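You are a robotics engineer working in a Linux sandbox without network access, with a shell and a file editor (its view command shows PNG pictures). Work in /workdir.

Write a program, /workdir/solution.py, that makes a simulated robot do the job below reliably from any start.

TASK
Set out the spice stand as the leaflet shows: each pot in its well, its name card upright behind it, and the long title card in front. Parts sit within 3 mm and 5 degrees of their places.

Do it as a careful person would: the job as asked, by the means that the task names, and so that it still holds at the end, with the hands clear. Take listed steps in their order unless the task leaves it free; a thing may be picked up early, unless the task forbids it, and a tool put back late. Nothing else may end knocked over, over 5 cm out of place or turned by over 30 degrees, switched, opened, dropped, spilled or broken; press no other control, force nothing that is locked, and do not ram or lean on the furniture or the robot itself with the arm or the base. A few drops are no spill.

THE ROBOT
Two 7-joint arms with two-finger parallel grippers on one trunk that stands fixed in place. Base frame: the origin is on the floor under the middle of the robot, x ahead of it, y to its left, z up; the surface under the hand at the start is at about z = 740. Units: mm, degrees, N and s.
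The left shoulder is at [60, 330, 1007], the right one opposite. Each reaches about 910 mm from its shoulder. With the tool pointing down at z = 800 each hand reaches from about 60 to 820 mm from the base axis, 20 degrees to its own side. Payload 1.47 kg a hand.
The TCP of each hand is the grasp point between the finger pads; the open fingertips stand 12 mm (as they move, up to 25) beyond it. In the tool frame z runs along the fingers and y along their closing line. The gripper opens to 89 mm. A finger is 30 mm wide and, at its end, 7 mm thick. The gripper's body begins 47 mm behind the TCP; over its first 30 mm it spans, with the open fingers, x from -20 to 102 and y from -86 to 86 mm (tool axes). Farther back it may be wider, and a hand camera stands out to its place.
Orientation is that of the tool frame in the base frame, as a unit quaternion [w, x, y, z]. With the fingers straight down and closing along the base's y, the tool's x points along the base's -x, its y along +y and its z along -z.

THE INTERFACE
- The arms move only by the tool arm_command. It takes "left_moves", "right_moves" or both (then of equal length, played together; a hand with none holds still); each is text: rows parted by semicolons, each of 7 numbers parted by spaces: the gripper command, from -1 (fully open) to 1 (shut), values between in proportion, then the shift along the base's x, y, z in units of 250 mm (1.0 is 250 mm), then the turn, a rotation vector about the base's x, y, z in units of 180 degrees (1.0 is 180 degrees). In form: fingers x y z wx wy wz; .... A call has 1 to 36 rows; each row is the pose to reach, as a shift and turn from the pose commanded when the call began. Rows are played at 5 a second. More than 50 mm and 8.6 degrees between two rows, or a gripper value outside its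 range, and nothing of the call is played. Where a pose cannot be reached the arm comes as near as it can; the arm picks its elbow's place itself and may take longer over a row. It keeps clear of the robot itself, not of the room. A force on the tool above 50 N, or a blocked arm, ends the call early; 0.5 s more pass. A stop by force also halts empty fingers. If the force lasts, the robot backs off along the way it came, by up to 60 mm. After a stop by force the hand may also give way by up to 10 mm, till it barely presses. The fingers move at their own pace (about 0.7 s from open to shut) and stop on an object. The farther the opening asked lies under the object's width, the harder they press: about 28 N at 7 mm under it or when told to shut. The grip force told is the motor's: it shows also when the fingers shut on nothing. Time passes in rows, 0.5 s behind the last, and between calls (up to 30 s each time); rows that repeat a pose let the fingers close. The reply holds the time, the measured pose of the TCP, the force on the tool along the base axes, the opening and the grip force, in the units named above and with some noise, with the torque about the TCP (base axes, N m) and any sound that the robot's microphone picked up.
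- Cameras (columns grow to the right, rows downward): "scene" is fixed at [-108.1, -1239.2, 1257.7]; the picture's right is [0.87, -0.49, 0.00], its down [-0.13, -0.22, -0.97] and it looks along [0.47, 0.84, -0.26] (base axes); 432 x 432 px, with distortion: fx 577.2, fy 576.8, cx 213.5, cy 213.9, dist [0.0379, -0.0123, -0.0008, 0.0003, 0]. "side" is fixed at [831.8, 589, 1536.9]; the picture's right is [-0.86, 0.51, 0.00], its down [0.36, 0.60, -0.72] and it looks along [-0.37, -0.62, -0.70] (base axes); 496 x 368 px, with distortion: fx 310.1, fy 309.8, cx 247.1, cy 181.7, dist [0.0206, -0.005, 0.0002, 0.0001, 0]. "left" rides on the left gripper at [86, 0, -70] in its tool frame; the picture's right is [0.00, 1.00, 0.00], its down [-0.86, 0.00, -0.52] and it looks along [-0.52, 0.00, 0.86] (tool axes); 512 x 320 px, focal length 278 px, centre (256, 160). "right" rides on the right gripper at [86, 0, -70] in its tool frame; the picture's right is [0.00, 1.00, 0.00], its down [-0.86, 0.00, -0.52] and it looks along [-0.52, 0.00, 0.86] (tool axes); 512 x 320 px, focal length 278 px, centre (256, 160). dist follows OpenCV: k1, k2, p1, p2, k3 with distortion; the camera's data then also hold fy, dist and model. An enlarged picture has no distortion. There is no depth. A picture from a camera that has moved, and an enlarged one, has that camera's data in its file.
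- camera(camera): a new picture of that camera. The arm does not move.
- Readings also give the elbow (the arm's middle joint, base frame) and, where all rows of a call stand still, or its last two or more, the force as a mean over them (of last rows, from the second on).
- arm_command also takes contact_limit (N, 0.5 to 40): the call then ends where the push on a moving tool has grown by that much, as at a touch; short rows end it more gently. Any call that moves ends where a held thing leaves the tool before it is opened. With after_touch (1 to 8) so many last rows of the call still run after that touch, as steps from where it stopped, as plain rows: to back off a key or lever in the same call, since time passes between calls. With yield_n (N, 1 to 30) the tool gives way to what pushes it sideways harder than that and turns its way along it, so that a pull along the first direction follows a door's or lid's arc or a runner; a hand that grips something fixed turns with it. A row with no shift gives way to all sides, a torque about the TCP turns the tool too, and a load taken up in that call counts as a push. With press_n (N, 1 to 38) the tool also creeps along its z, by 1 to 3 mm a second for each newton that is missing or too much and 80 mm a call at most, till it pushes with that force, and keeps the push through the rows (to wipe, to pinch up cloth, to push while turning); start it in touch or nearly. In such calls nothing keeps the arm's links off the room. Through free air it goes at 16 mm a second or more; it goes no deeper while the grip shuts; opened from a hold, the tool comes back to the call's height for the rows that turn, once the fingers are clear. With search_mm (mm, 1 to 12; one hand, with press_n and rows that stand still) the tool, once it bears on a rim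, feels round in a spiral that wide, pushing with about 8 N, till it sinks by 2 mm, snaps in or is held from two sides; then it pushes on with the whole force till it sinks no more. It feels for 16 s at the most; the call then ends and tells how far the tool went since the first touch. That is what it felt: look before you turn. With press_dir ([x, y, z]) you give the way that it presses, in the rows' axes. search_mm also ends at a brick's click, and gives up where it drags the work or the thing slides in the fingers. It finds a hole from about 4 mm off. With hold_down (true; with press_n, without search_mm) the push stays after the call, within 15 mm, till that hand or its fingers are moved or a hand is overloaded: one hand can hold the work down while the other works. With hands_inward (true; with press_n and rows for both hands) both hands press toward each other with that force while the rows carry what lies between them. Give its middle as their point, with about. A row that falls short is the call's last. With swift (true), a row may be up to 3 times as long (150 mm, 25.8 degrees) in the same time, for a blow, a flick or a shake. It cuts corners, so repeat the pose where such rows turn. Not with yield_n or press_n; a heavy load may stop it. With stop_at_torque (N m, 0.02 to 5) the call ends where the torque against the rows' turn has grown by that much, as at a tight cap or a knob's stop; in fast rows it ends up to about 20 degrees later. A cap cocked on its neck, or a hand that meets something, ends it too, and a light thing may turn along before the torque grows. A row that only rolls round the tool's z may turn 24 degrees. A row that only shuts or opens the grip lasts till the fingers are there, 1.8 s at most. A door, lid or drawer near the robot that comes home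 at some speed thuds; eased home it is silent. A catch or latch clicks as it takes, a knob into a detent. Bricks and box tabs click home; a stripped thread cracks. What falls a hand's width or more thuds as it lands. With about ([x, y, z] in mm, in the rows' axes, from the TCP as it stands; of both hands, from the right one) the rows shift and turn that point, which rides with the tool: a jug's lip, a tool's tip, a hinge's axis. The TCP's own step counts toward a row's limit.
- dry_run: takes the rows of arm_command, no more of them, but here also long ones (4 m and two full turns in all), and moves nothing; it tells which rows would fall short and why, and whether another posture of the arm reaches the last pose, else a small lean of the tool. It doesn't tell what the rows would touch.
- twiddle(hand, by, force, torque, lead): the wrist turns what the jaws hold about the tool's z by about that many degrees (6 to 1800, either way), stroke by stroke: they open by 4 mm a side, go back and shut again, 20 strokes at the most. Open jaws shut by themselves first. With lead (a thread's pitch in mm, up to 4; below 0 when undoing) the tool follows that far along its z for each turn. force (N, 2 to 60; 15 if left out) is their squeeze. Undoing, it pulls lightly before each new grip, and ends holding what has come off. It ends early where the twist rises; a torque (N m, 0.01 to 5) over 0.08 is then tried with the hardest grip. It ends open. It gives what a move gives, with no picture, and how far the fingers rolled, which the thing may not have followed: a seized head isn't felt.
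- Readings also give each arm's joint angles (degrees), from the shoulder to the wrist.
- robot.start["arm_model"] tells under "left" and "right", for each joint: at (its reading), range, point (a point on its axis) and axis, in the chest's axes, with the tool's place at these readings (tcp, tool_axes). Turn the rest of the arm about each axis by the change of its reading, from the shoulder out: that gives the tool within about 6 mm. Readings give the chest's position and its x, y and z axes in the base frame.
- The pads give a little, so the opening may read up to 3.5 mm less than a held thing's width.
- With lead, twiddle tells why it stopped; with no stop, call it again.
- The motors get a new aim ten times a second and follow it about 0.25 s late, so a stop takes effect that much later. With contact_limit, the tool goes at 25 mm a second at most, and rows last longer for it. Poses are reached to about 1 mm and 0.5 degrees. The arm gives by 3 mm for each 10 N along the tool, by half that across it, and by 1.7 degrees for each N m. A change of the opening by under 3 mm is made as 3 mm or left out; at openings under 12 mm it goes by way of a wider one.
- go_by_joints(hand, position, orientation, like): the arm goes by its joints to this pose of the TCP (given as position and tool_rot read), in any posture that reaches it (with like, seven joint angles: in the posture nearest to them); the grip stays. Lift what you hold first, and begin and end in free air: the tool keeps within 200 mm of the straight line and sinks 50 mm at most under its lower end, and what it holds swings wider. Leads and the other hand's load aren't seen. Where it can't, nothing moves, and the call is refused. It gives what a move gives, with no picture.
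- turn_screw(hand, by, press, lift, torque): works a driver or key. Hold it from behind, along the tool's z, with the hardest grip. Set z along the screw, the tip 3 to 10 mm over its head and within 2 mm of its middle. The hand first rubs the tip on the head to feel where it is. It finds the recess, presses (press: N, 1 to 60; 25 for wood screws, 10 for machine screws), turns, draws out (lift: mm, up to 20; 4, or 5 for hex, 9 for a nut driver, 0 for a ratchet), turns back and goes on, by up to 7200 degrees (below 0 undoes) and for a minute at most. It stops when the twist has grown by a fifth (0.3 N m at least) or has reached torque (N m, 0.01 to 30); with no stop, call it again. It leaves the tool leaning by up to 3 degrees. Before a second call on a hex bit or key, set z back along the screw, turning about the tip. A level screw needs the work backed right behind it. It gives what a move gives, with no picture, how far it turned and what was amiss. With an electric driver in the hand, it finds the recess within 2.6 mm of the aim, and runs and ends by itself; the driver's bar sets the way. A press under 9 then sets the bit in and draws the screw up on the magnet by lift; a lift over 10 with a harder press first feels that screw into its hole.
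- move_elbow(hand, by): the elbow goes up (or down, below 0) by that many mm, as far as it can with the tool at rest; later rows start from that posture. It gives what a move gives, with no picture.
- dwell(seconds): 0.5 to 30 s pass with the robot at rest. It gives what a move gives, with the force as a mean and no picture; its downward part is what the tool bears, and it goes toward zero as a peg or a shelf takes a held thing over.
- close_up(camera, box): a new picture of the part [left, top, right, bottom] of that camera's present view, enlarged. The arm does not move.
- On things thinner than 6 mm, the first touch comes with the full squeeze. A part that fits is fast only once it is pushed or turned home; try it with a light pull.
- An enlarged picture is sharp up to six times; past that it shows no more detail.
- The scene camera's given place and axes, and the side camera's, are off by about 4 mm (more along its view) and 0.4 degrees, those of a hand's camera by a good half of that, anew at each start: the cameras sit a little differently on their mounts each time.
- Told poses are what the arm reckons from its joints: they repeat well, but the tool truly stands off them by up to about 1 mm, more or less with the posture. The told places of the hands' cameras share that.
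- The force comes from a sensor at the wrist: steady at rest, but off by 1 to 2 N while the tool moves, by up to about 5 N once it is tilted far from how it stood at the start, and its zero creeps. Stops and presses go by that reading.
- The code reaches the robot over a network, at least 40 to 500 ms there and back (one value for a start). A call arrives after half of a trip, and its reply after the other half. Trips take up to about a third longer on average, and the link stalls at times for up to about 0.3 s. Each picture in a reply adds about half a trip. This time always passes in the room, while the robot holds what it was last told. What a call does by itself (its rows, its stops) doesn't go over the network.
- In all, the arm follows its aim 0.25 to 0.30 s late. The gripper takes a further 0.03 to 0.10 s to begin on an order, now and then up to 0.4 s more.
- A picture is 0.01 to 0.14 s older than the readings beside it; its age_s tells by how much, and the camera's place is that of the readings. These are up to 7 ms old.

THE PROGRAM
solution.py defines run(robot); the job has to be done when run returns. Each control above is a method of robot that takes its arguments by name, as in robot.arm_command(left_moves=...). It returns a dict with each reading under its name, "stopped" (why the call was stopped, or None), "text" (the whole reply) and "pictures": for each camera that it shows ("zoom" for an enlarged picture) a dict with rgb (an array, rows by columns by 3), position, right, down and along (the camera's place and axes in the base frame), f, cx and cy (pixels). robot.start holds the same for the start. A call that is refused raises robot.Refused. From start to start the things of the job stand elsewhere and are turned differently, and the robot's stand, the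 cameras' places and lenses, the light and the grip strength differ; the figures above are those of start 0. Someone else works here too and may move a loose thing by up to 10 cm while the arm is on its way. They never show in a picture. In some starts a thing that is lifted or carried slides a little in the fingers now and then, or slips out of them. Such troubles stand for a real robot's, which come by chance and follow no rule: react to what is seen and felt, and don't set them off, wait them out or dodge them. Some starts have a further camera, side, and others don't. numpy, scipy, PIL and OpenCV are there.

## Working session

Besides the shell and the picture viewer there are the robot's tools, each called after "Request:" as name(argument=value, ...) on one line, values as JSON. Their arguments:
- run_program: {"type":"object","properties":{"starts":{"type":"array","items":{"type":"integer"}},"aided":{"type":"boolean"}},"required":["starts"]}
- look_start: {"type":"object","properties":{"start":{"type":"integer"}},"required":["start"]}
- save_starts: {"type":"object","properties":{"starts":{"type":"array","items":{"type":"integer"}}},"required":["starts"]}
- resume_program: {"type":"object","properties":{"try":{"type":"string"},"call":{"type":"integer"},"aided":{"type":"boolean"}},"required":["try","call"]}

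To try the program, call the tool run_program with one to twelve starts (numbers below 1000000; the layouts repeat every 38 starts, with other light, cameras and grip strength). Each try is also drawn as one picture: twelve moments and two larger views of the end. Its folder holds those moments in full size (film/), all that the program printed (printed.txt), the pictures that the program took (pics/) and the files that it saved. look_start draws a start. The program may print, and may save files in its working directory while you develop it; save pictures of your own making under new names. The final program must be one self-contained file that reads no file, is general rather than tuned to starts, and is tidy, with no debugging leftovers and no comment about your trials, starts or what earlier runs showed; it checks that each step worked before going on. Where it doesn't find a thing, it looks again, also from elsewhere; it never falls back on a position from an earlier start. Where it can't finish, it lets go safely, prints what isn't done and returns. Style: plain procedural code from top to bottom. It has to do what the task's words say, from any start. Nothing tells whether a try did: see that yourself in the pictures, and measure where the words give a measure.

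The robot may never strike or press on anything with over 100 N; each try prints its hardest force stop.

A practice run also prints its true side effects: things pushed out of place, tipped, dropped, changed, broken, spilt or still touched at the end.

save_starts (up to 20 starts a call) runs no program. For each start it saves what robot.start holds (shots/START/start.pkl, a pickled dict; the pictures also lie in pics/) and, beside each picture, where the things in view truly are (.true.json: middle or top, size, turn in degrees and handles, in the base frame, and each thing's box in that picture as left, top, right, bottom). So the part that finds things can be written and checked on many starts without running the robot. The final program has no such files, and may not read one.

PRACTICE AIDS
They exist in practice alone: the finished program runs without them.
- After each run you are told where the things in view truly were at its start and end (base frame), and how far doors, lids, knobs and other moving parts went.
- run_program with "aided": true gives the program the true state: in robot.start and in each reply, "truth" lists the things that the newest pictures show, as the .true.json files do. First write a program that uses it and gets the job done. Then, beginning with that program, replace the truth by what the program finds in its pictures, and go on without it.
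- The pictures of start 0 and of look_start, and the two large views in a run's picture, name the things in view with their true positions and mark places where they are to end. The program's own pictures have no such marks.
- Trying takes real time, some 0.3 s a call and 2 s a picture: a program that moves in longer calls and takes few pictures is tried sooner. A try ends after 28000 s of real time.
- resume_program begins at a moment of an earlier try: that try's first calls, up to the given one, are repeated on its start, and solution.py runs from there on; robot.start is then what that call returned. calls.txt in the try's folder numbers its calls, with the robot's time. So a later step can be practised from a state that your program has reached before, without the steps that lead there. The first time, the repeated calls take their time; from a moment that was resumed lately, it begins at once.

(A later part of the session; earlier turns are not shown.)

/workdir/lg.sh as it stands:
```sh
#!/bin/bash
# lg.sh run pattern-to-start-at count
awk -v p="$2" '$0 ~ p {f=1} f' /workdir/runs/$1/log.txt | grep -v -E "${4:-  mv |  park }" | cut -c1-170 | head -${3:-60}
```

Request:
run_program(starts=[1,2,3,4,5,6,7,8,9,10,11,12], aided=true)

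```text
start 1: the program ran to its end; ended at 942 s after 413 calls; force stops 0; side effects: none; picture: runs/060_start1/film.png
truly, at the start (base frame, mm): spice stand middle [682.0, 75.0, 768.0], turned -91.0 degrees; paprika pot middle [698.0, 262.0, 771.0], turned -89.0 degrees; paprika name card middle [770.0, -283.0, 785.0], turned -86.0 degrees; turmeric pot middle [616.0, 342.0, 771.0], turned -89.0 degrees; turmeric name card middle [761.0, -140.0, 785.0], turned -86.0 degrees; oregano pot middle [781.0, 257.0, 771.0], turned -99.0 degrees; oregano name card middle [681.0, -145.0, 785.0], turned -86.0 degrees; salt pot middle [696.0, 344.0, 771.0], turned -89.0 degrees; salt name card middle [690.0, -289.0, 785.0], turned -86.0 degrees; pepper pot middle [618.0, 261.0, 771.0], turned -89.0 degrees; pepper name card middle [766.0, -212.0, 785.0], turned -86.0 degrees; sumac pot middle [776.0, 345.0, 771.0], turned -89.0 degrees; sumac name card middle [686.0, -217.0, 785.0], turned -86.0 degrees; long title card middle [606.0, -222.0, 771.0], turned -86.0 degrees; blue lead middle [606.0, -610.0, 743.0]; red lead middle [606.0, -460.0, 743.0]
truly, at the end (base frame, mm): spice stand middle [647.0, 72.0, 768.0], turned -91.0 degrees; paprika pot middle [604.0, 146.0, 776.0], turned -88.0 degrees; paprika name card middle [643.0, 145.0, 790.0], turned -91.0 degrees; turmeric pot middle [603.0, 72.0, 776.0], turned -120.0 degrees; turmeric name card middle [643.0, 73.0, 790.0], turned -90.0 degrees; oregano pot middle [602.0, -1.0, 776.0], turned -103.0 degrees; oregano name card middle [642.0, -1.0, 790.0], turned -91.0 degrees; salt pot middle [689.0, 145.0, 802.0], turned -107.0 degrees; salt name card middle [728.0, 144.0, 816.0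], turned -91.0 degrees; pepper pot middle [688.0, 71.0, 802.0], turned -101.0 degrees; pepper name card middle [728.0, 71.0, 816.0], turned -91.0 degrees; sumac pot middle [687.0, -2.0, 802.0], turned -101.0 degrees; sumac name card middle [727.0, -2.0, 816.0], turned -91.0 degrees; long title card middle [560.0, 73.0, 765.0], turned -91.0 degrees; red lead middle [606.0, -460.0, 743.0]; blue lead middle [606.0, -610.0, 743.0]
real 876 s [' []'] straighten 0 ['Trouble: the salt card was let fall.', 'Trouble: the sumac card was let fall.', 'The spice stand is set out.'] VERDICT ok worst 1.7

start 2: the program ran to its end; ended at 1133 s after 462 calls; force stops 0; side effects: none; picture: runs/060_start2/film.png
truly, at the start (base frame, mm): spice stand middle [615.0, 116.0, 768.0], turned -89.0 degrees; paprika pot middle [628.0, 319.0, 771.0], turned -78.0 degrees; paprika name card middle [690.0, -209.0, 785.0], turned -95.0 degrees; turmeric pot middle [519.0, 392.0, 771.0], turned -169.0 degrees; turmeric name card middle [702.0, -65.0, 785.0], turned -95.0 degrees; oregano pot middle [706.0, 336.0, 771.0], turned -78.0 degrees; oregano name card middle [622.0, -59.0, 785.0], turned -95.0 degrees; salt pot middle [597.0, 404.0, 771.0], turned 160.0 degrees; salt name card middle [610.0, -203.0, 785.0], turned -95.0 degrees; pepper pot middle [550.0, 302.0, 771.0], turned -78.0 degrees; pepper name card middle [696.0, -137.0, 785.0], turned -95.0 degrees; sumac pot middle [701.0, 416.0, 771.0], turned -77.0 degrees; sumac name card middle [616.0, -131.0, 785.0], turned -95.0 degrees; long title card middle [536.0, -124.0, 771.0], turned -95.0 degrees; grey pot board middle [619.0, 359.0, 746.0], turned -78.0 degrees; blue lead middle [556.0, -560.0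, 743.0]
truly, at the end (base frame, mm): spice stand middle [580.0, 114.0, 768.0], turned -90.0 degrees; paprika pot middle [537.0, 187.0, 776.0], turned -98.0 degrees; paprika name card middle [576.0, 188.0, 790.0], turned -90.0 degrees; turmeric pot middle [537.0, 114.0, 776.0], turned 150.0 degrees; turmeric name card middle [576.0, 114.0, 790.0], turned -90.0 degrees; oregano pot middle [537.0, 39.0, 776.0], turned -108.0 degrees; oregano name card middle [576.0, 40.0, 790.0], turned -90.0 degrees; salt pot middle [622.0, 188.0, 802.0], turned 130.0 degrees; salt name card middle [661.0, 187.0, 816.0], turned -90.0 degrees; pepper pot middle [622.0, 113.0, 802.0], turned -87.0 degrees; pepper name card middle [661.0, 113.0, 816.0], turned -90.0 degrees; sumac pot middle [622.0, 40.0, 802.0], turned -117.0 degrees; sumac name card middle [661.0, 39.0, 816.0], turned -90.0 degrees; long title card middle [493.0, 114.0, 765.0], turned -90.0 degrees; red lead middle [556.0, -410.0, 743.0]; blue lead middle [556.0, -560.0, 743.0]
real 1093 s [' []'] straighten 0 ['Trouble: the salt card was let fall.', 'Trouble: the title card was let fall.', 'Trouble: there is no room to slide the title card.', 'The spice stand is set out.'] VERDICT ok worst 1.0

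start 3: the program ran to its end; ended at 665 s after 294 calls; force stops 0; side effects: none; picture: runs/060_start3/film.png
truly, at the start (base frame, mm): spice stand middle [665.0, -48.0, 768.0], turned -87.0 degrees; paprika pot middle [684.0, 160.0, 771.0], turned 70.0 degrees; paprika name card middle [754.0, -381.0, 785.0], turned -84.0 degrees; turmeric pot middle [610.0, 225.0, 771.0], turned -85.0 degrees; turmeric name card middle [740.0, -238.0, 785.0], turned -84.0 degrees; oregano pot middle [777.0, 158.0, 771.0], turned -85.0 degrees; oregano name card middle [660.0, -246.0, 785.0], turned -84.0 degrees; salt pot middle [681.0, 240.0, 771.0], turned 82.0 degrees; salt name card middle [674.0, -389.0, 785.0], turned -84.0 degrees; pepper pot middle [617.0, 143.0, 771.0], turned -85.0 degrees; pepper name card middle [747.0, -309.0, 785.0], turned -84.0 degrees; sumac pot middle [769.0, 240.0, 771.0], turned -85.0 degrees; sumac name card middle [667.0, -317.0, 785.0], turned -84.0 degrees; long title card middle [588.0, -325.0, 771.0], turned -84.0 degrees; red lead middle [606.0, -560.0, 743.0]; blue lead middle [606.0, -710.0, 743.0]
truly, at the end (base frame, mm): spice stand middle [609.0, -48.0, 768.0], turned -86.0 degrees; paprika pot middle [561.0, 23.0, 776.0], turned 51.0 degrees; paprika name card middle [587.0, 8.0, 792.0], turned -86.0 degrees; turmeric pot middle [566.0, -50.0, 776.0], turned -112.0 degrees; turmeric name card middle [739.0, -238.0, 785.0], turned -85.0 degrees; oregano pot middle [571.0, -123.0, 776.0], turned -91.0 degrees; oregano name card middle [660.0, -246.0, 785.0], turned -85.0 degrees; salt pot middle [645.0, 29.0, 802.0], turned 66.0 degrees; salt name card middle [685.0, 31.0, 816.0], turned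 -86.0 degrees; pepper pot middle [651.0, -44.0, 802.0], turned -111.0 degrees; pepper name card middle [689.0, -43.0, 816.0], turned -87.0 degrees; sumac pot middle [655.0, -119.0, 802.0], turned -151.0 degrees; sumac name card middle [694.0, -116.0, 816.0], turned -87.0 degrees; long title card middle [587.0, -325.0, 771.0], turned -85.0 degrees; red lead middle [606.0, -560.0, 743.0]; red plug middle [715.0, -523.0, 747.0], turned -90.0 degrees
real 705 s [] straighten 0 ['Trouble: the paprika card was let fall.', 'Trouble: there is no room to slide the paprika card.', 'Trouble: there is no room to slide the paprika card.', 'Trouble: there is no room to slide the paprika card.', 'Trouble: there is no room to slide the paprika card.', 'Not finished: the trouble does not go away.', 'Not in place: paprika card, turmeric card, oregano card, title card'] VERDICT ['paprika card [ 17. -14.   2.] tilt 62', 'turmeric card [199. 120.  -5.] tilt 0', 'oregano card [127.  41.  -5.] tilt 0', 'title card [275.  46.   6.] tilt 0'] worst 278.6

start 4: the program ran to its end; ended at 1631 s after 642 calls; force stops 0; side effects: none; picture: runs/060_start4/film.png
truly, at the start (base frame, mm): spice stand middle [670.0, -42.0, 768.0], turned -90.0 degrees; paprika pot middle [675.0, 170.0, 771.0], turned -98.0 degrees; paprika name card middle [723.0, -380.0, 785.0], turned -99.0 degrees; turmeric pot middle [607.0, 263.0, 771.0], turned -98.0 degrees; turmeric name card middle [747.0, -238.0, 785.0], turned -99.0 degrees; oregano pot middle [750.0, 174.0, 771.0], turned 23.0 degrees; oregano name card middle [668.0, -225.0, 785.0], turned -99.0 degrees; salt pot middle [687.0, 251.0, 771.0], turned -98.0 degrees; salt name card middle [645.0, -367.0, 785.0],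 turned -99.0 degrees; pepper pot middle [596.0, 191.0, 771.0], turned -98.0 degrees; pepper name card middle [735.0, -309.0, 785.0], turned -99.0 degrees; sumac pot middle [766.0, 240.0, 771.0], turned -98.0 degrees; sumac name card middle [656.0, -296.0, 785.0], turned -99.0 degrees; long title card middle [577.0, -283.0, 771.0], turned -99.0 degrees; red lead middle [606.0, -560.0, 743.0]; blue lead middle [606.0, -710.0, 743.0]
truly, at the end (base frame, mm): spice stand middle [634.0, -39.0, 768.0], turned -89.0 degrees; paprika pot middle [590.0, 35.0, 776.0], turned -108.0 degrees; paprika name card middle [629.0, 36.0, 790.0], turned -89.0 degrees; turmeric pot middle [591.0, -39.0, 776.0], turned -127.0 degrees; turmeric name card middle [630.0, -39.0, 790.0], turned -89.0 degrees; oregano pot middle [592.0, -113.0, 776.0], turned 78.0 degrees; oregano name card middle [631.0, -113.0, 790.0], turned -89.0 degrees; salt pot middle [675.0, 36.0, 802.0], turned -117.0 degrees; salt name card middle [714.0, 37.0, 816.0], turned -89.0 degrees; pepper pot middle [675.0, -38.0, 802.0], turned -138.0 degrees; pepper name card middle [715.0, -38.0, 816.0], turned -89.0 degrees; sumac pot middle [677.0, -112.0, 802.0], turned -168.0 degrees; sumac name card middle [716.0, -111.0, 816.0], turned -89.0 degrees; long title card middle [577.0, -283.0, 771.0], turned -99.0 degrees; grey card board middle [656.0, -296.0, 752.0], turned -99.0 degrees; red lead middle [606.0, -560.0, 743.0]
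real 1302 s [] straighten 0 ['Trouble: the salt card could not be seated as it lay in the fingers.', 'Trouble: the pepper card was let fall.', 'Trouble: the oregano pot slipped out of the fingers.', 'Trouble: the title card was let fall.', 'Trouble: the title card was not found.', 'Trouble: the title card was not found.', 'Trouble: the title card was not found.', 'EXC <run_path>._Late: watchdog'] VERDICT ['title card [243.  26.   6.] tilt 0'] worst 244.4

start 5: the program ran to its end; ended at 912 s after 390 calls; force stops 0; side effects: none; picture: runs/060_start5/film.png
truly, at the start (base frame, mm): spice stand middle [685.0, 27.0, 768.0], turned -91.0 degrees; paprika pot middle [660.0, 234.0, 771.0], turned -107.0 degrees; paprika name card middle [774.0, -310.0, 785.0], turned -84.0 degrees; turmeric pot middle [607.0, 335.0, 771.0], turned -107.0 degrees; turmeric name card middle [760.0, -167.0, 785.0], turned -84.0 degrees; oregano pot middle [737.0, 211.0, 771.0], turned -107.0 degrees; oregano name card middle [680.0, -175.0, 785.0], turned -84.0 degrees; salt pot middle [684.0, 312.0, 771.0], turned -107.0 degrees; salt name card middle [695.0, -318.0, 785.0], turned -84.0 degrees; pepper pot middle [592.0, 247.0, 771.0], turned 85.0 degrees; pepper name card middle [767.0, -239.0, 785.0], turned -84.0 degrees; sumac pot middle [760.0, 290.0, 771.0], turned -107.0 degrees; sumac name card middle [687.0, -247.0, 785.0], turned -84.0 degrees; long title card middle [608.0, -254.0, 771.0], turned -84.0 degrees; grey pot board middle [672.0, 273.0, 746.0], turned -107.0 degrees; blue lead middle [606.0, -660.0, 743.0]
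truly, at the end (base frame, mm): spice stand middle [647.0, 30.0, 768.0], turned -91.0 degrees; paprika pot middle [604.0, 103.0, 776.0], turned -126.0 degrees; paprika name card middle [643.0, 103.0, 790.0], turned -90.0 degrees; turmeric pot middle [603.0, 31.0, 776.0], turned -137.0 degrees; turmeric name card middle [643.0, 30.0, 790.0], turned -91.0 degrees; oregano pot middle [602.0, -43.0, 776.0], turned -149.0 degrees; oregano name card middle [642.0, -43.0, 790.0], turned -91.0 degrees; salt pot middle [688.0, 103.0, 802.0], turned -123.0 degrees; salt name card middle [728.0, 102.0, 816.0], turned -91.0 degrees; pepper pot middle [688.0, 30.0, 802.0], turned 85.0 degrees; pepper name card middle [727.0, 29.0, 816.0], turned -91.0 degrees; sumac pot middle [687.0, -44.0, 802.0], turned -131.0 degrees; sumac name card middle [727.0, -44.0, 816.0], turned -91.0 degrees; long title card middle [559.0, 31.0, 765.0], turned -91.0 degrees; red lead middle [606.0, -510.0, 743.0]; red plug middle [715.0, -473.0, 747.0], turned -90.0 degrees
real 835 s [" ['salt card', 'pepper card']"] straighten 0 ['Trouble: the oregano card was let fall.', 'Trouble: the title card was let fall.', 'The spice stand is set out.'] VERDICT ok worst 2.3

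start 6: the program ran to its end; ended at 1336 s after 511 calls; force stops 0; side effects: none; picture: runs/060_start6/film.png
truly, at the start (base frame, mm): spice stand middle [652.0, 60.0, 768.0], turned -84.0 degrees; paprika pot middle [676.0, 275.0, 771.0], turned -151.0 degrees; paprika name card middle [772.0, -286.0, 785.0], turned -90.0 degrees; turmeric pot middle [604.0, 344.0, 771.0], turned -84.0 degrees; turmeric name card middle [772.0, -142.0, 785.0], turned -90.0 degrees; oregano pot middle [782.0, 278.0, 771.0], turned -164.0 degrees; oregano name card middle [692.0, -142.0, 785.0], turned -90.0 degrees; salt pot middle [683.0, 352.0, 771.0], turned -84.0 degrees; salt name card middle [692.0, -286.0, 785.0], turned -90.0 degrees; pepper pot middle [612.0, 262.0, 771.0], turned -84.0 degrees; pepper name card middle [772.0, -214.0, 785.0], turned -90.0 degrees; sumac pot middle [751.0, 352.0, 771.0], turned 161.0 degrees; sumac name card middle [692.0, -214.0, 785.0], turned -90.0 degrees; long title card middle [612.0, -214.0, 771.0], turned -90.0 degrees; blue lead middle [606.0, -610.0, 743.0]; yellow lead middle [606.0, -760.0, 743.0]
truly, at the end (base frame, mm): spice stand middle [612.0, 56.0, 768.0], turned -84.0 degrees; paprika pot middle [561.0, 125.0, 776.0], turned -164.0 degrees; paprika name card middle [600.0, 128.0, 790.0], turned -84.0 degrees; turmeric pot middle [569.0, 52.0, 776.0], turned -118.0 degrees; turmeric name card middle [608.0, 55.0, 790.0], turned -84.0 degrees; oregano pot middle [576.0, -21.0, 776.0], turned -169.0 degrees; oregano name card middle [615.0, -17.0, 790.0], turned -85.0 degrees; salt pot middle [645.0, 133.0, 802.0], turned -88.0 degrees; salt name card middle [685.0, 137.0, 816.0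], turned -84.0 degrees; pepper pot middle [653.0, 60.0, 802.0], turned -98.0 degrees; pepper name card middle [692.0, 64.0, 816.0], turned -84.0 degrees; sumac pot middle [660.0, -13.0, 802.0], turned 131.0 degrees; sumac name card middle [699.0, -8.0, 816.0], turned -84.0 degrees; long title card middle [525.0, 47.0, 765.0], turned -84.0 degrees; red lead middle [606.0, -460.0, 743.0]; blue lead middle [606.0, -610.0, 743.0]
real 1231 s [" ['salt card']"] straighten 0 ['Trouble: the pepper card slipped out of the fingers.', 'Trouble: the pepper card was not found.', 'Trouble: the sumac card was let fall.', 'Trouble: the turmeric card was let fall.', 'The spice stand is set out.'] VERDICT ok worst 1.7

start 7: the program ran to its end; ended at 999 s after 308 calls; force stops 0; side effects: none; picture: runs/060_start7/film.png
truly, at the start (base frame, mm): spice stand middle [692.0, -36.0, 768.0], turned -86.0 degrees; paprika pot middle [656.0, 188.0, 771.0], turned -94.0 degrees; paprika name card middle [764.0, -395.0, 785.0], turned -91.0 degrees; turmeric pot middle [581.0, 275.0, 771.0], turned -94.0 degrees; turmeric name card middle [767.0, -251.0, 785.0], turned -91.0 degrees; oregano pot middle [735.0, 183.0, 771.0], turned -94.0 degrees; oregano name card middle [687.0, -249.0, 785.0], turned -91.0 degrees; salt pot middle [661.0, 270.0, 771.0], turned -94.0 degrees; salt name card middle [684.0, -393.0, 785.0], turned -91.0 degrees; pepper pot middle [576.0, 193.0, 771.0], turned -94.0 degrees; pepper name card middle [766.0, -323.0, 785.0], turned -91.0 degrees; sumac pot middle [752.0, 284.0, 771.0], turned 95.0 degrees; sumac name card middle [686.0, -321.0, 785.0], turned -91.0 degrees; long title card middle [606.0, -319.0, 771.0], turned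 -91.0 degrees; red lead middle [606.0, -560.0, 743.0]; blue lead middle [606.0, -710.0, 743.0]
truly, at the end (base frame, mm): spice stand middle [609.0, -38.0, 768.0], turned -85.0 degrees; paprika pot middle [656.0, 188.0, 771.0], turned -94.0 degrees; paprika name card middle [764.0, -395.0, 785.0], turned -91.0 degrees; turmeric pot middle [581.0, 275.0, 771.0], turned -94.0 degrees; turmeric name card middle [767.0, -251.0, 785.0], turned -91.0 degrees; oregano pot middle [735.0, 183.0, 771.0], turned -94.0 degrees; oregano name card middle [690.0, -250.0, 785.0], turned -91.0 degrees; salt pot middle [645.0, 39.0, 802.0], turned -109.0 degrees; salt name card middle [683.0, 42.0, 816.0], turned 95.0 degrees; pepper pot middle [650.0, -34.0, 802.0], turned -110.0 degrees; pepper name card middle [618.0, -90.0, 798.0], turned -93.0 degrees; sumac pot middle [657.0, -109.0, 802.0], turned 36.0 degrees; sumac name card middle [686.0, -321.0, 785.0], turned -91.0 degrees; long title card middle [606.0, -319.0, 771.0], turned -91.0 degrees; red lead middle [606.0, -560.0, 743.0]; red plug middle [715.0, -523.0, 747.0], turned -90.0 degrees
real 1044 s [] straighten 0 ['Trouble: the salt card was let fall.', 'Trouble: the left arm was stopped: it fell short.', 'Trouble: the left arm was stopped: it fell short.', 'Trouble: the pepper card was let fall.', 'Trouble: there is no room to slide the pepper card.', 'Trouble: there is no room to slide the pepper card.', 'Trouble: there is no room to slide the pepper card.', 'Trouble: there is no room to slide the pepper card.', 'Not finished: the trouble does not go away.', 'Not in place: pepper card, sumac card, paprika pot, turmeric pot, oregano pot, paprika car'] VERDICT ['pepper card [ 53. -77. -18.] tilt 145', 'sumac card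 [215. -29. -31.] tilt 0', 'paprika pot [-147.  110.   -5.] tilt 0', 'turmeric pot [-314.   42.   -5.] tilt 0', 'oregano pot [-283.  188.   -5.] tilt 0', 'paprika card [443. 127.  -5.] tilt 0', 'turmeric card [226. 143.  -5.] tilt 0', 'oregano card [144.  66.  -5.] tilt 5', 'title card [280.  60.   6.] tilt 0'] worst 461.1

start 8: the program ran to its end; ended at 668 s after 330 calls; force stops 0; side effects: none; picture: runs/060_start8/film.png
truly, at the start (base frame, mm): spice stand middle [641.0, 73.0, 768.0], turned -92.0 degrees; paprika pot middle [665.0, 284.0, 771.0], turned -104.0 degrees; paprika name card middle [773.0, -265.0, 785.0], turned -85.0 degrees; turmeric pot middle [608.0, 384.0, 771.0], turned -104.0 degrees; turmeric name card middle [759.0, -122.0, 785.0], turned -85.0 degrees; oregano pot middle [738.0, 253.0, 771.0], turned 123.0 degrees; oregano name card middle [680.0, -129.0, 785.0], turned -85.0 degrees; salt pot middle [683.0, 344.0, 771.0], turned 74.0 degrees; salt name card middle [693.0, -272.0, 785.0], turned -85.0 degrees; pepper pot middle [588.0, 304.0, 771.0], turned -104.0 degrees; pepper name card middle [766.0, -193.0, 785.0], turned -85.0 degrees; sumac pot middle [758.0, 328.0, 771.0], turned -108.0 degrees; sumac name card middle [686.0, -201.0, 785.0], turned -85.0 degrees; long title card middle [607.0, -208.0, 771.0], turned -85.0 degrees; blue lead middle [606.0, -610.0, 743.0]; yellow lead middle [606.0, -760.0, 743.0]
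truly, at the end (base frame, mm): spice stand middle [606.0, 70.0, 768.0], turned -93.0 degrees; paprika pot middle [566.0, 145.0, 776.0], turned -117.0 degrees; paprika name card middle [606.0, 144.0, 790.0], turned -93.0 degrees; turmeric pot middle [563.0, 71.0, 776.0], turned -137.0 degrees; turmeric name card middle [602.0, 70.0, 790.0], turned -93.0 degrees; oregano pot middle [559.0, -1.0, 776.0], turned 120.0 degrees; oregano name card middle [598.0, -4.0, 790.0], turned -93.0 degrees; salt pot middle [652.0, 142.0, 802.0], turned 52.0 degrees; salt name card middle [690.0, 140.0, 816.0], turned -93.0 degrees; pepper pot middle [647.0, 67.0, 802.0], turned -127.0 degrees; pepper name card middle [686.0, 65.0, 816.0], turned -93.0 degrees; sumac pot middle [643.0, -7.0, 802.0], turned -141.0 degrees; sumac name card middle [682.0, -8.0, 816.0], turned -93.0 degrees; long title card middle [519.0, 74.0, 765.0], turned -93.0 degrees; red lead middle [606.0, -460.0, 743.0]; blue lead middle [606.0, -610.0, 743.0]
real 609 s [" ['salt card']"] straighten 0 ['Trouble: the sumac card was let fall.', 'Trouble: the title card was let fall.', 'The spice stand is set out.'] VERDICT ok worst 1.5

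start 9: the program ran to its end; ended at 1550 s after 626 calls; force stops 0; side effects: none; picture: runs/060_start9/film.png
truly, at the start (base frame, mm): spice stand middle [619.0, -91.0, 768.0], turned -87.0 degrees; paprika pot middle [639.0, 100.0, 771.0], turned -86.0 degrees; paprika name card middle [684.0, -441.0, 785.0], turned -92.0 degrees; turmeric pot middle [553.0, 176.0, 771.0], turned -86.0 degrees; turmeric name card middle [688.0, -297.0, 785.0], turned -92.0 degrees; oregano pot middle [699.0, 125.0, 771.0], turned -73.0 degrees; oregano name card middle [608.0, -294.0, 785.0], turned -92.0 degrees; salt pot middle [633.0, 182.0, 771.0], turned -86.0 degrees; salt name card middle [604.0, -438.0, 785.0], turned -92.0 degrees; pepper pot middle [559.0, 95.0, 771.0], turned -86.0 degrees; pepper name card middle [686.0, -369.0, 785.0], turned -92.0 degrees; sumac pot middle [712.0, 188.0, 771.0], turned -86.0 degrees; sumac name card middle [606.0, -366.0, 785.0], turned -92.0 degrees; long title card middle [526.0, -364.0, 771.0], turned -92.0 degrees; grey pot board middle [636.0, 141.0, 746.0], turned -86.0 degrees; grey card board middle [606.0, -366.0, 752.0], turned -92.0 degrees
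truly, at the end (base frame, mm): spice stand middle [584.0, -90.0, 768.0], turned -86.0 degrees; paprika pot middle [536.0, -20.0, 776.0], turned -101.0 degrees; paprika name card middle [575.0, -18.0, 790.0], turned -86.0 degrees; turmeric pot middle [541.0, -94.0, 776.0], turned -114.0 degrees; turmeric name card middle [580.0, -91.0, 790.0], turned -86.0 degrees; oregano pot middle [546.0, -167.0, 776.0], turned -99.0 degrees; oregano name card middle [585.0, -165.0, 790.0], turned 94.0 degrees; salt pot middle [621.0, -13.0, 802.0], turned -101.0 degrees; salt name card middle [660.0, -11.0, 816.0], turned -86.0 degrees; pepper pot middle [625.0, -87.0, 802.0], turned -121.0 degrees; pepper name card middle [665.0, -85.0, 816.0], turned -86.0 degrees; sumac pot middle [631.0, -161.0, 802.0], turned -151.0 degrees; sumac name card middle [671.0, -158.0, 816.0], turned -86.0 degrees; long title card middle [525.0, -364.0, 771.0], turned -92.0 degrees; grey card board middle [605.0, -366.0, 752.0], turned -92.0 degrees; red plug middle [665.0, -573.0, 747.0], turned -90.0 degrees
real 1302 s [] straighten 0 ['Trouble: the sumac card was let fall.', 'Trouble: the oregano card slipped out of the fingers.', 'Trouble: the title card could not be taken.', 'Trouble: the title card was not found.', 'Trouble: the title card was not found.', 'Trouble: the title card was not found.', 'EXC <run_path>._Late: watchdog'] VERDICT ['title card [269.   9.   6.] tilt 0'] worst 269.4

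start 10: the program ran to its end; ended at 1381 s after 454 calls; force stops 0; side effects: none; picture: runs/060_start10/film.png
truly, at the start (base frame, mm): spice stand middle [674.0, -38.0, 768.0], turned -95.0 degrees; paprika pot middle [664.0, 173.0, 771.0], turned -95.0 degrees; paprika name card middle [766.0, -366.0, 785.0], turned -93.0 degrees; turmeric pot middle [591.0, 262.0, 771.0], turned -95.0 degrees; turmeric name card middle [773.0, -222.0, 785.0], turned -93.0 degrees; oregano pot middle [743.0, 166.0, 771.0], turned -95.0 degrees; oregano name card middle [693.0, -218.0, 785.0], turned -93.0 degrees; salt pot middle [671.0, 255.0, 771.0], turned -95.0 degrees; salt name card middle [686.0, -362.0, 785.0], turned -93.0 degrees; pepper pot middle [584.0, 180.0, 771.0], turned -95.0 degrees; pepper name card middle [770.0, -294.0, 785.0], turned -93.0 degrees; sumac pot middle [751.0, 248.0, 771.0], turned -95.0 degrees; sumac name card middle [690.0, -290.0, 785.0], turned -93.0 degrees; long title card middle [610.0, -286.0, 771.0], turned -93.0 degrees; red lead middle [606.0, -560.0, 743.0]; blue lead middle [606.0, -710.0, 743.0]
truly, at the end (base frame, mm): spice stand middle [636.0, -36.0, 768.0], turned -95.0 degrees; paprika pot middle [600.0, 41.0, 776.0], turned -100.0 degrees; paprika name card middle [639.0, 38.0, 790.0], turned -95.0 degrees; turmeric pot middle [593.0, -32.0, 776.0], turned -120.0 degrees; turmeric name card middle [729.0, -178.0, 758.0], turned -79.0 degrees; oregano pot middle [587.0, -106.0, 776.0], turned -110.0 degrees; oregano name card middle [690.0, -218.0, 785.0], turned -93.0 degrees; salt pot middle [685.0, 35.0, 802.0], turned -110.0 degrees; salt name card middle [723.0, 31.0, 816.0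], turned -95.0 degrees; pepper pot middle [678.0, -40.0, 802.0], turned -140.0 degrees; pepper name card middle [717.0, -43.0, 816.0], turned -95.0 degrees; sumac pot middle [671.0, -113.0, 802.0], turned -160.0 degrees; sumac name card middle [711.0, -117.0, 816.0], turned -95.0 degrees; long title card middle [610.0, -286.0, 771.0], turned -93.0 degrees; red lead middle [606.0, -560.0, 743.0]; red plug middle [715.0, -523.0, 747.0], turned -90.0 degrees
real 1208 s [] straighten 0 ['Trouble: the pepper card slipped out of the fingers.', 'Trouble: the paprika card was let fall.', 'Trouble: the turmeric card was let fall.', 'Trouble: there is no room to slide the turmeric card.', 'Trouble: there is no room to slide the turmeric card.', 'Trouble: there is no room to slide the turmeric card.', 'Trouble: there is no room to slide the turmeric card.', 'Not finished: the trouble does not go away.', 'Not in place: turmeric card, oregano card, title card'] VERDICT ['turmeric card [133. 109. -32.] tilt 76', 'oregano card [103.  74.  -5.] tilt 7', 'title card [251.  83.   6.] tilt 0'] worst 264.7

start 11: the program ran to its end; ended at 856 s after 402 calls; force stops 0; side effects: none; picture: runs/060_start11/film.png
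truly, at the start (base frame, mm): spice stand middle [596.0, -98.0, 768.0], turned -93.0 degrees; paprika pot middle [613.0, 124.0, 771.0], turned -91.0 degrees; paprika name card middle [681.0, -424.0, 785.0], turned -93.0 degrees; turmeric pot middle [539.0, 192.0, 771.0], turned -90.0 degrees; turmeric name card middle [688.0, -280.0, 785.0], turned -93.0 degrees; oregano pot middle [699.0, 110.0, 771.0], turned -90.0 degrees; oregano name card middle [608.0, -277.0, 785.0], turned -93.0 degrees; salt pot middle [619.0, 192.0, 771.0], turned -90.0 degrees; salt name card middle [601.0, -420.0, 785.0], turned -93.0 degrees; pepper pot middle [539.0, 110.0, 771.0], turned -90.0 degrees; pepper name card middle [685.0, -352.0, 785.0], turned -93.0 degrees; sumac pot middle [710.0, 192.0, 771.0], turned -120.0 degrees; sumac name card middle [605.0, -348.0, 785.0], turned -93.0 degrees; long title card middle [525.0, -345.0, 771.0], turned -93.0 degrees; grey card board middle [605.0, -348.0, 752.0], turned -93.0 degrees; red plug middle [665.0, -572.0, 747.0], turned -90.0 degrees
truly, at the end (base frame, mm): spice stand middle [579.0, -96.0, 768.0], turned -94.0 degrees; paprika pot middle [541.0, -20.0, 776.0], turned -105.0 degrees; paprika name card middle [580.0, -22.0, 790.0], turned -94.0 degrees; turmeric pot middle [536.0, -94.0, 776.0], turned -114.0 degrees; turmeric name card middle [575.0, -96.0, 790.0], turned -94.0 degrees; oregano pot middle [532.0, -168.0, 776.0], turned -113.0 degrees; oregano name card middle [570.0, -170.0, 790.0], turned -94.0 degrees; salt pot middle [626.0, -25.0, 802.0], turned -103.0 degrees; salt name card middle [665.0, -28.0, 816.0], turned -94.0 degrees; pepper pot middle [621.0, -99.0, 802.0], turned -134.0 degrees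; pepper name card middle [660.0, -102.0, 816.0], turned -94.0 degrees; sumac pot middle [616.0, -173.0, 802.0], turned 176.0 degrees; sumac name card middle [655.0, -176.0, 816.0], turned -94.0 degrees; long title card middle [493.0, -91.0, 765.0], turned -94.0 degrees; red lead middle [556.0, -610.0, 743.0]; grey card board middle [607.0, -348.0, 752.0], turned -93.0 degrees
real 892 s [' []'] straighten 0 ['Trouble: the paprika card was let fall.', 'Trouble: the oregano card was let fall.', 'The spice stand is set out.'] VERDICT ok worst 1.6

start 12: the program ran to its end; ended at 881 s after 364 calls; force stops 0; side effects: none; picture: runs/060_start12/film.png
truly, at the start (base frame, mm): spice stand middle [655.0, -37.0, 768.0], turned -85.0 degrees; paprika pot middle [665.0, 163.0, 771.0], turned -81.0 degrees; paprika name card middle [730.0, -388.0, 785.0], turned -101.0 degrees; turmeric pot middle [573.0, 231.0, 771.0], turned -81.0 degrees; turmeric name card middle [756.0, -246.0, 785.0], turned -101.0 degrees; oregano pot middle [744.0, 175.0, 771.0], turned -81.0 degrees; oregano name card middle [678.0, -232.0, 785.0], turned -101.0 degrees; salt pot middle [652.0, 244.0, 771.0], turned -81.0 degrees; salt name card middle [651.0, -373.0, 785.0], turned -101.0 degrees; pepper pot middle [586.0, 150.0, 771.0], turned -81.0 degrees; pepper name card middle [743.0, -317.0, 785.0], turned -101.0 degrees; sumac pot middle [744.0, 265.0, 771.0], turned -31.0 degrees; sumac name card middle [665.0, -302.0, 785.0], turned -101.0 degrees; long title card middle [586.0, -288.0, 771.0], turned -101.0 degrees; red lead middle [606.0, -560.0, 743.0]; blue lead middle [606.0, -710.0, 743.0]
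truly, at the end (base frame, mm): spice stand middle [620.0, -37.0, 768.0], turned -84.0 degrees; paprika pot middle [568.0, 32.0, 776.0], turned -95.0 degrees; paprika name card middle [604.0, 37.0, 790.0], turned -84.0 degrees; turmeric pot middle [576.0, -42.0, 776.0], turned -105.0 degrees; turmeric name card middle [613.0, -58.0, 787.0], turned -174.0 degrees; oregano pot middle [584.0, -116.0, 776.0], turned -106.0 degrees; oregano name card middle [678.0, -232.0, 785.0], turned -101.0 degrees; salt pot middle [654.0, 41.0, 802.0], turned -94.0 degrees; salt name card middle [692.0, 45.0, 816.0], turned -84.0 degrees; pepper pot middle [661.0, -33.0, 802.0], turned -115.0 degrees; pepper name card middle [700.0, -28.0, 816.0], turned -84.0 degrees; sumac pot middle [669.0, -106.0, 802.0], turned -94.0 degrees; sumac name card middle [708.0, -101.0, 816.0], turned -84.0 degrees; long title card middle [586.0, -288.0, 771.0], turned -101.0 degrees; red lead middle [606.0, -560.0, 743.0]; red plug middle [715.0, -523.0, 747.0], turned -90.0 degrees
real 892 s [] straighten 0 ['Trouble: the salt card was let fall.', 'Trouble: the turmeric card was let fall.', 'Trouble: there is no room to slide the turmeric card.', 'Trouble: there is no room to slide the turmeric card.', 'Trouble: there is no room to slide the turmeric card.', 'Trouble: there is no room to slide the turmeric card.', 'Not finished: the trouble does not go away.', 'Not in place: turmeric card, oregano card, title card'] VERDICT ['paprika card [-1. -4.  0.] tilt 6', 'turmeric card [20. -5. -3.] tilt 90', 'oregano card [126.  41.  -5.] tilt 0', 'title card [246.  27.   6.] tilt 0'] worst 247.6
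```

```bash
cd /workdir && ./lg.sh 060_start9 "PART title" 70 "  park "
```

```text
 779.7 PART title card
 781.8   mv l [357. -57. 947.] e [-0.2  0.5  0.4] 0.2 sl 316 roll 45 w 88.9 F [0. 0. 1.] j [ 11 -12  46]  
 789.3   mv r [ 685. -369.  871.] e [0.1 0.2 0.3] 0.3 sl 88 roll 91 w 12.7 F [-0.  0.  1.] j [-7 35  4]  
 789.3   fit v74 rack [ 605.  -366.7  740.     0.     0.    88.4] q 0.76
 789.3   fit v74 title card [ 684.5 -370.9  752.1   -0.    -0.4   88.7] q 0.61
 790.7   mv r [ 685. -370.  840.] e [ 0.7 -0.3  0. ] 0.1 sl 92 roll 92 w 12.7 F [0. 0. 1.] j [-7 38  4]  
 793.3   mv r [ 685. -369.  802.] e [ 0.3  0.  -0.2] 0.3 sl 98 roll 91 w 12.7 F [0. 0. 1.] j [-6 41  4]  
 793.3   lower short 0.2
 794.7   mv r [ 685. -369.  802.] e [0. 0. 0.] 0.0 sl 98 roll 91 w 0.0 F [0. 0. 1.] j [-6 41  4]  
 796.1   mv r [ 685. -369.  802.] e [0. 0. 0.] 0.0 sl 98 roll 92 w 14.0 F [0. 0. 1.] j [-6 41  4]  
 798.3   mv r [ 686. -369.  872.] e [-0.2 -0.5  0.1] 0.2 sl 87 roll 91 w 14.0 F [1. 0. 1.] j [-8 36  6]  
 799.1   mv l [356. -57. 955.] e [-0.1 -0.1 -0.3] 0.1 sl 313 roll 45 w 88.9 F [0. 0. 1.] j [ 12 -13  45]  
 809.9   mv r [ 501. -308. 1025.] e [ 0.2 -0.5 -0.3] 0.3 sl 241 roll 326 w 88.9 F [0. 0. 1.] j [-18 -16  22]  
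 809.9   fit v75 rack [ 598.7 -365.8  740.     0.     0.    88.4] q 0.63
 817.6   mv l [356. -57. 947.] e [ 0.3 -0.1  0.1] 0.2 sl 315 roll 45 w 88.9 F [0. 1. 1.] j [ -7 -20  64]  
 827.8   mv r [ 678. -368.  872.] e [-0.2  0.3  0. ] 0.1 sl 93 roll 92 w 14.3 F [0. 0. 1.] j [-8 34  6]  
 827.8   fit v76 rack [ 605.  -366.4  740.     0.     0.    88.4] q 0.74
 827.8   fit v76 title card [ 685.1 -369.1  751.9    1.     0.7   88.2] q 0.53
 831.3   mv r [ 684. -369.  871.] e [0.1 0.5 0.4] 0.2 sl 87 roll 92 w 14.3 F [-0.  0.  1.] j [-8 36  6]  
 831.3   fit v77 rack [ 604.8 -366.4  740.     0.     0.    88.4] q 0.76
 831.3   fit v77 title card [ 684.5 -370.6  752.1    0.2   -0.2   88.5] q 0.64
 833.5   mv r [ 685. -369.  840.] e [-0.1  0.1 -0.1] 0.2 sl 93 roll 92 w 14.3 F [-0.  0.  1.] j [-9 38  7]  
 836.1   mv r [ 684. -369.  802.] e [0.4 0.6 0. ] 0.2 sl 97 roll 92 w 14.3 F [0. 0. 0.] j [-9 41  6]  
 836.1   lower short 0.0
 837.5   mv r [ 684. -369.  802.] e [0. 0. 0.] 0.0 sl 97 roll 92 w 0.0 F [0. 0. 1.] j [-9 41  6]  
 838.9   mv r [ 684. -369.  802.] e [0. 0. 0.] 0.0 sl 97 roll 92 w 14.0 F [0. 0. 0.] j [-9 41  6]  
 841.1   mv r [ 684. -369.  871.] e [0.5 0.2 0.3] 0.1 sl 88 roll 92 w 14.0 F [0. 0. 1.] j [-8 36  6]  
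 841.9   mv l [356. -57. 955.] e [-0.   0.1 -0.1] 0.1 sl 313 roll 45 w 88.9 F [0. 1. 1.] j [ -5 -20  62]  
 853.1   mv r [ 502. -306. 1024.] e [-0.   0.4  0.5] 0.1 sl 240 roll 326 w 88.9 F [0. 0. 1.] j [-20 -16  24]  
 853.1   fit v78 rack [ 598.5 -365.5  740.     0.     0.    88.4] q 0.63
 859.9   mv l [356. -57. 947.] e [-0.1  0.2  0.1] 0.2 sl 316 roll 45 w 88.9 F [0. 1. 1.] j [ -7 -20  64]  
 870.0   mv r [ 679. -367.  871.] e [-0.5 -0.1  0.5] 0.1 sl 94 roll 91 w 13.5 F [0. 0. 1.] j [-10  34   9]  
 870.0   fit v79 rack [ 604.9 -366.3  740.     0.     0.    88.4] q 0.74
 870.0   fit v79 title card [ 684.7 -368.6  752.     1.     0.8   88.5] q 0.49
Trouble: the title card could not be taken.
 870.0 REGROUP None lost {'title card': array([ 685., -369.,  752.])}  right joints allow a turn about the tool's z of: [90.0, -290.0] 
 871.8   mv r [ 679. -368.  955.] e [-0.1 -0.3  0. ] 0.1 sl 71 roll 91 w 13.5 F [0. 0. 0.] j [-10  31   9]  
 877.7   mv l [356. -57. 955.] e [0.  0.2 0.1] 0.3 sl 314 roll 45 w 88.9 F [0. 1. 1.] j [ -5 -20  62]  
 885.5   mv l [ 464.  -91. 1025.] e [ 0.4 -0.2 -0.1] 0.3 sl 112 roll 46 w 88.9 F [0. 0. 1.] j [19 17 36]  
 885.5   fit v80 stand [582.7 -89.8 740.    0.    0.  -85.7] q 0.85
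 885.5 PULL [0. 0. 0.]
 885.5 PART title card
 892.2   mv r [ 502. -306. 1025.] e [0.1 0.6 0.2] 0.2 sl 241 roll 326 w 88.9 F [0. 0. 1.] j [ -9 -15  14]  
 892.2   fit v81 rack [ 598.4 -365.4  740.     0.     0.    88.4] q 0.66
 904.3   mv r [ 646. -391.  918.] e [-0.6  0.1 -0. ] 0.1 sl 172 roll 38 w 88.9 F [ 0. -0.  1.] j [-15  17   7]  
 904.3 TUMBLED v82 title card [ 679. -367.  777.] tilt 22 top -176 q 0.00 False TRUE [525.0, -364.0, 771.0] 0
 916.0   mv r [ 646. -346.  918.] e [-0.3 -0.  -0.1] 0.2 sl 180 roll 329 w 88.9 F [0. 0. 1.] j [-40  21  45]  
 916.0 TUMBLED v83 title card [ 656. -677.  771.] tilt 84 top 11 q 0.03 True TRUE [525.0, -364.0, 771.0] 0
 919.9   mv r [ 663. -330.  918.] e [-0.2  0.2  0.6] 0.3 sl 135 roll 296 w 88.9 F [0. 1. 1.] j [-25  27  36]  
 919.9 TUMBLED v84 title card [ 549. -636.  790.] tilt 27 top -158 q 0.36 False TRUE [525.0, -364.0, 771.0] 0
 923.8   mv r [ 582. -309. 1025.] e [0.2 0.2 0.2] 0.4 sl 174 roll 327 w 88.9 F [0. 0. 1.] j [-41   1  47]  
 923.8 TUMBLED v85 title card [ 585. -655.  791.] tilt 143 top -50 q 0.01 False TRUE [525.0, -364.0, 771.0] 0
 927.1   mv r [ 573. -208. 1026.] e [ 0.   0.  -0.8] 0.2 sl 170 roll 326 w 88.9 F [-0.  0.  0.] j [-34   3  51]  
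 927.1 TUMBLED v86 title card [ 528. -377.  771.] tilt 153 top -43 q 0.12 True TRUE [525.0, -364.0, 771.0] 0
 930.9   mv r [ 593. -412. 1025.] e [ 0.  -0.4 -0. ] 0.3 sl 161 roll 328 w 88.9 F [0. 0. 1.] j [-43   5  38]  
 930.9 TUMBLED v87 title card [ 638. -705.  816.] tilt 80 top 23 q -0.37 True TRUE [525.0, -364.0, 771.0] 0
 938.0   mv l [689.   6. 911.] e [0.3 0.  0.4] 0.2 sl 35 roll 86 w 88.9 F [1. 0. 0.] j [18 47 16]  
 938.0 TUMBLED v88 title card [705.  -7. 758.] tilt 4 top -2 q -0.00 False TRUE [525.0, -364.0, 771.0] 0
 947.6   mv l [685.   4. 912.] e [-0.3  0.3 -0.4] 0.3 sl 42 roll 327 w 88.9 F [0. 1. 1.] j [ 42  46 -24]  
 947.6 TUMBLED v89 title card [793. -14. 799.] tilt 82 top -110 q 0.01 True TRUE [525.0, -364.0, 771.0] 0
 951.9   mv l [705.  44. 904.] e [-0.2 -0.2  0. ] 0.1 sl 38 roll 274 w 88.9 F [0. 0. 1.] j [23 47 -8]  
 951.9 TUMBLED v90 title card [705. -13. 758.] tilt 19 top 177 q 0.00 False TRUE [525.0, -364.0, 771.0] 0
 954.6   mv l [705.  45. 955.] e [ 0.7 -0.1 -0. ] 0.2 sl 26 roll 275 w 88.9 F [0. 1. 0.] j [23 46 -8]  
 962.9   mv r [704. -85. 912.] e [0.2 0.5 0.3] 0.2 sl 33 roll 294 w 88.9 F [0. 0. 0.] j [11 47 17]  
 962.9 TUMBLED v91 title card [713. -80. 759.] tilt 0 top -28 q 0.00 False TRUE [525.0, -364.0, 771.0] 0
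 972.8   mv r [704. -82. 913.] e [-0.  -0.1  0.2] 0.2 sl 31 roll 38 w 88.9 F [0. 0. 0.] j [ 36  50 -28]  
 972.8 TUMBLED v92 title card [792. -43. 804.] tilt 71 top 101 q 0.04 True TRUE [525.0, -364.0, 771.0] 0
 982.6   mv r [682. -44. 906.] e [ 0.3  0.3 -0.2] 0.2 sl 43 roll 255 w 88.9 F [0. 0. 0.] j [28 45  5]  
 982.6 TUMBLED v93 title card [714. -79. 758.] tilt 5 top -148 q 0.00 False TRUE [525.0, -364.0, 771.0] 0
 992.5   mv r [ 696. -193.  906.] e [-0.  -0.1  0.3] 0.3 sl 104 roll 51 w 88.9 F [0. 0. 0.] j [ 26  33 -23]  
```

```bash
cd /workdir && ./lg.sh 060_start4 "DROP title" 50
```

```text
 694.5 DROP title card [ 577. -283.  812.]
 696.0 LANDED TRUE [577.0, -283.0, 771.0] 0
Trouble: the title card was let fall.
 696.0 REGROUP None lost {'title card': array([ 577., -283.,  812.])}  right joints allow a turn about the tool's z of: [260.0, -110.0] 
 707.7   fit v71 stand [634.5 -38.5 740.    0.    0.  -89.3] q 0.87
 707.7 PULL [0. 0. 0.]
 707.7 PART title card
 714.4   fit v72 rack [ 655.7 -296.   740.    -0.    -0.   -99.5] q 0.87
 718.3 TUMBLED v73 title card [ 577. -283.  768.] tilt 9 top -4 q 0.61 True TRUE [577.0, -283.0, 771.0] 0
 730.0 TUMBLED v74 title card [ 578. -283.  769.] tilt 2 top -16 q 0.60 True TRUE [577.0, -283.0, 771.0] 0
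 741.5 TUMBLED v75 title card [ 580. -285.  766.] tilt 2 top 89 q 0.55 True TRUE [577.0, -283.0, 771.0] 0
 746.2 TUMBLED v76 title card [ 556. -280.  786.] tilt 128 top 169 q 0.33 False TRUE [577.0, -283.0, 771.0] 0
 749.6 TUMBLED v77 title card [ 578. -276.  774.] tilt 73 top 133 q 0.60 True TRUE [577.0, -283.0, 771.0] 0
 760.3 TUMBLED v78 title card [ 578. -273.  771.] tilt 7 top -124 q 0.05 True TRUE [577.0, -283.0, 771.0] 0
 770.0 TUMBLED v79 title card [ 578. -283.  771.] tilt 179 top 4 q 0.36 True TRUE [577.0, -283.0, 771.0] 0
 774.4 TUMBLED v80 title card [ 575. -278.  771.] tilt 9 top -39 q 0.38 False TRUE [577.0, -283.0, 771.0] 0
 778.9 TUMBLED v81 title card [ 560. -278.  781.] tilt 122 top 170 q 0.30 False TRUE [577.0, -283.0, 771.0] 0
 791.0 TUMBLED v82 title card [ 577. -281.  772.] tilt 176 top 114 q 0.01 False TRUE [577.0, -283.0, 771.0] 0
 801.0 TUMBLED v83 title card [762.  37. 760.] tilt 178 top 34 q -0.00 False TRUE [577.0, -283.0, 771.0] 0
 809.0 TUMBLED v84 title card [ 581. -279.  763.] tilt 137 top -8 q 0.09 False TRUE [577.0, -283.0, 771.0] 0
 813.0 TUMBLED v85 title card [763. -37. 759.] tilt 1 top -164 q 0.00 False TRUE [577.0, -283.0, 771.0] 0
 820.7 TUMBLED v86 title card [763. -34. 760.] tilt 0 top 136 q 0.00 False TRUE [577.0, -283.0, 771.0] 0
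 828.4 TUMBLED v87 title card [ 576. -284.  758.] tilt 42 top 169 q 0.21 False TRUE [577.0, -283.0, 771.0] 0
 845.5 TUMBLED v88 title card [ 767. -111.  759.] tilt 2 top 15 q 0.00 False TRUE [577.0, -283.0, 771.0] 0
 855.1 TUMBLED v89 title card [ 579. -283.  771.] tilt 175 top 174 q 0.00 False TRUE [577.0, -283.0, 771.0] 0
 862.6 TUMBLED v90 title card [ 767. -110.  759.] tilt 0 top 3 q 0.00 False TRUE [577.0, -283.0, 771.0] 0
 872.3 TUMBLED v91 title card [ 564. -277.  786.] tilt 82 top 161 q 0.68 True TRUE [577.0, -283.0, 771.0] 0
 876.2 TUMBLED v92 title card [ 568. -281.  779.] tilt 100 top -14 q 0.48 False TRUE [577.0, -283.0, 771.0] 0
 887.4 TUMBLED v93 title card [ 575. -287.  767.] tilt 12 top 21 q 0.45 False TRUE [577.0, -283.0, 771.0] 0
 891.3 TUMBLED v94 title card [537. -30. 755.] tilt 174 top -171 q 0.00 False TRUE [577.0, -283.0, 771.0] 0
 902.5 TUMBLED v95 title card [ 590. -286.  766.] tilt 93 top 137 q 0.48 True TRUE [577.0, -283.0, 771.0] 0
 915.3 TUMBLED v96 title card [ 630. -247.  739.] tilt 73 top -156 q -0.37 False TRUE [577.0, -283.0, 771.0] 0
 927.6 TUMBLED v97 title card [ 581. -286.  762.] tilt 9 top 112 q 0.27 True TRUE [577.0, -283.0, 771.0] 0
 931.6 TUMBLED v98 title card [ 0.  0. 19.] tilt 0 top 0 q 0.00 False TRUE [577.0, -283.0, 771.0] 0
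 936.5 TUMBLED v99 title card [ 689. -687.  802.] tilt 131 top -167 q 0.07 False TRUE [577.0, -283.0, 771.0] 0
Trouble: the title card was not found.
 936.5 REGROUP None lost {'title card': array([ 577., -283.,  812.])}  right joints allow a turn about the tool's z of: [360.0, -30.0] 
 943.4   fit v100 stand [634.4 -38.5 740.    0.    0.  -89.4] q 0.87
 943.4 PULL [0. 0. 0.]
 943.4 PART title card
 950.7   fit v101 rack [ 655.6 -295.8  740.    -0.    -0.   -99.5] q 0.87
 954.4 TUMBLED v102 title card [ 575. -283.  768.] tilt 12 top -12 q 0.58 True TRUE [577.0, -283.0, 771.0] 0
 966.1 TUMBLED v103 title card [ 578. -283.  769.] tilt 2 top -12 q 0.60 True TRUE [577.0, -283.0, 771.0] 0
 977.5 TUMBLED v104 title card [ 578. -284.  768.] tilt 1 top 35 q 0.56 True TRUE [577.0, -283.0, 771.0] 0
 981.8 TUMBLED v105 title card [ 566. -270.  793.] tilt 61 top 145 q 0.66 True TRUE [577.0, -283.0, 771.0] 0
 992.3 TUMBLED v106 title card [ 575. -293.  778.] tilt 167 top 90 q 0.08 False TRUE [577.0, -283.0, 771.0] 0
1001.6 TUMBLED v107 title card [ 574. -281.  776.] tilt 8 top -40 q 0.37 False TRUE [577.0, -283.0, 771.0] 0
1010.0 TUMBLED v108 title card [ 580. -287.  758.] tilt 21 top 155 q 0.21 False TRUE [577.0, -283.0, 771.0] 0
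1020.7 TUMBLED v109 title card [ 577. -285.  758.] tilt 131 top 170 q 0.53 False TRUE [577.0, -283.0, 771.0] 0
1024.6 TUMBLED v110 title card [ 561. -278.  779.] tilt 122 top 170 q 0.30 False TRUE [577.0, -283.0, 771.0] 0
```

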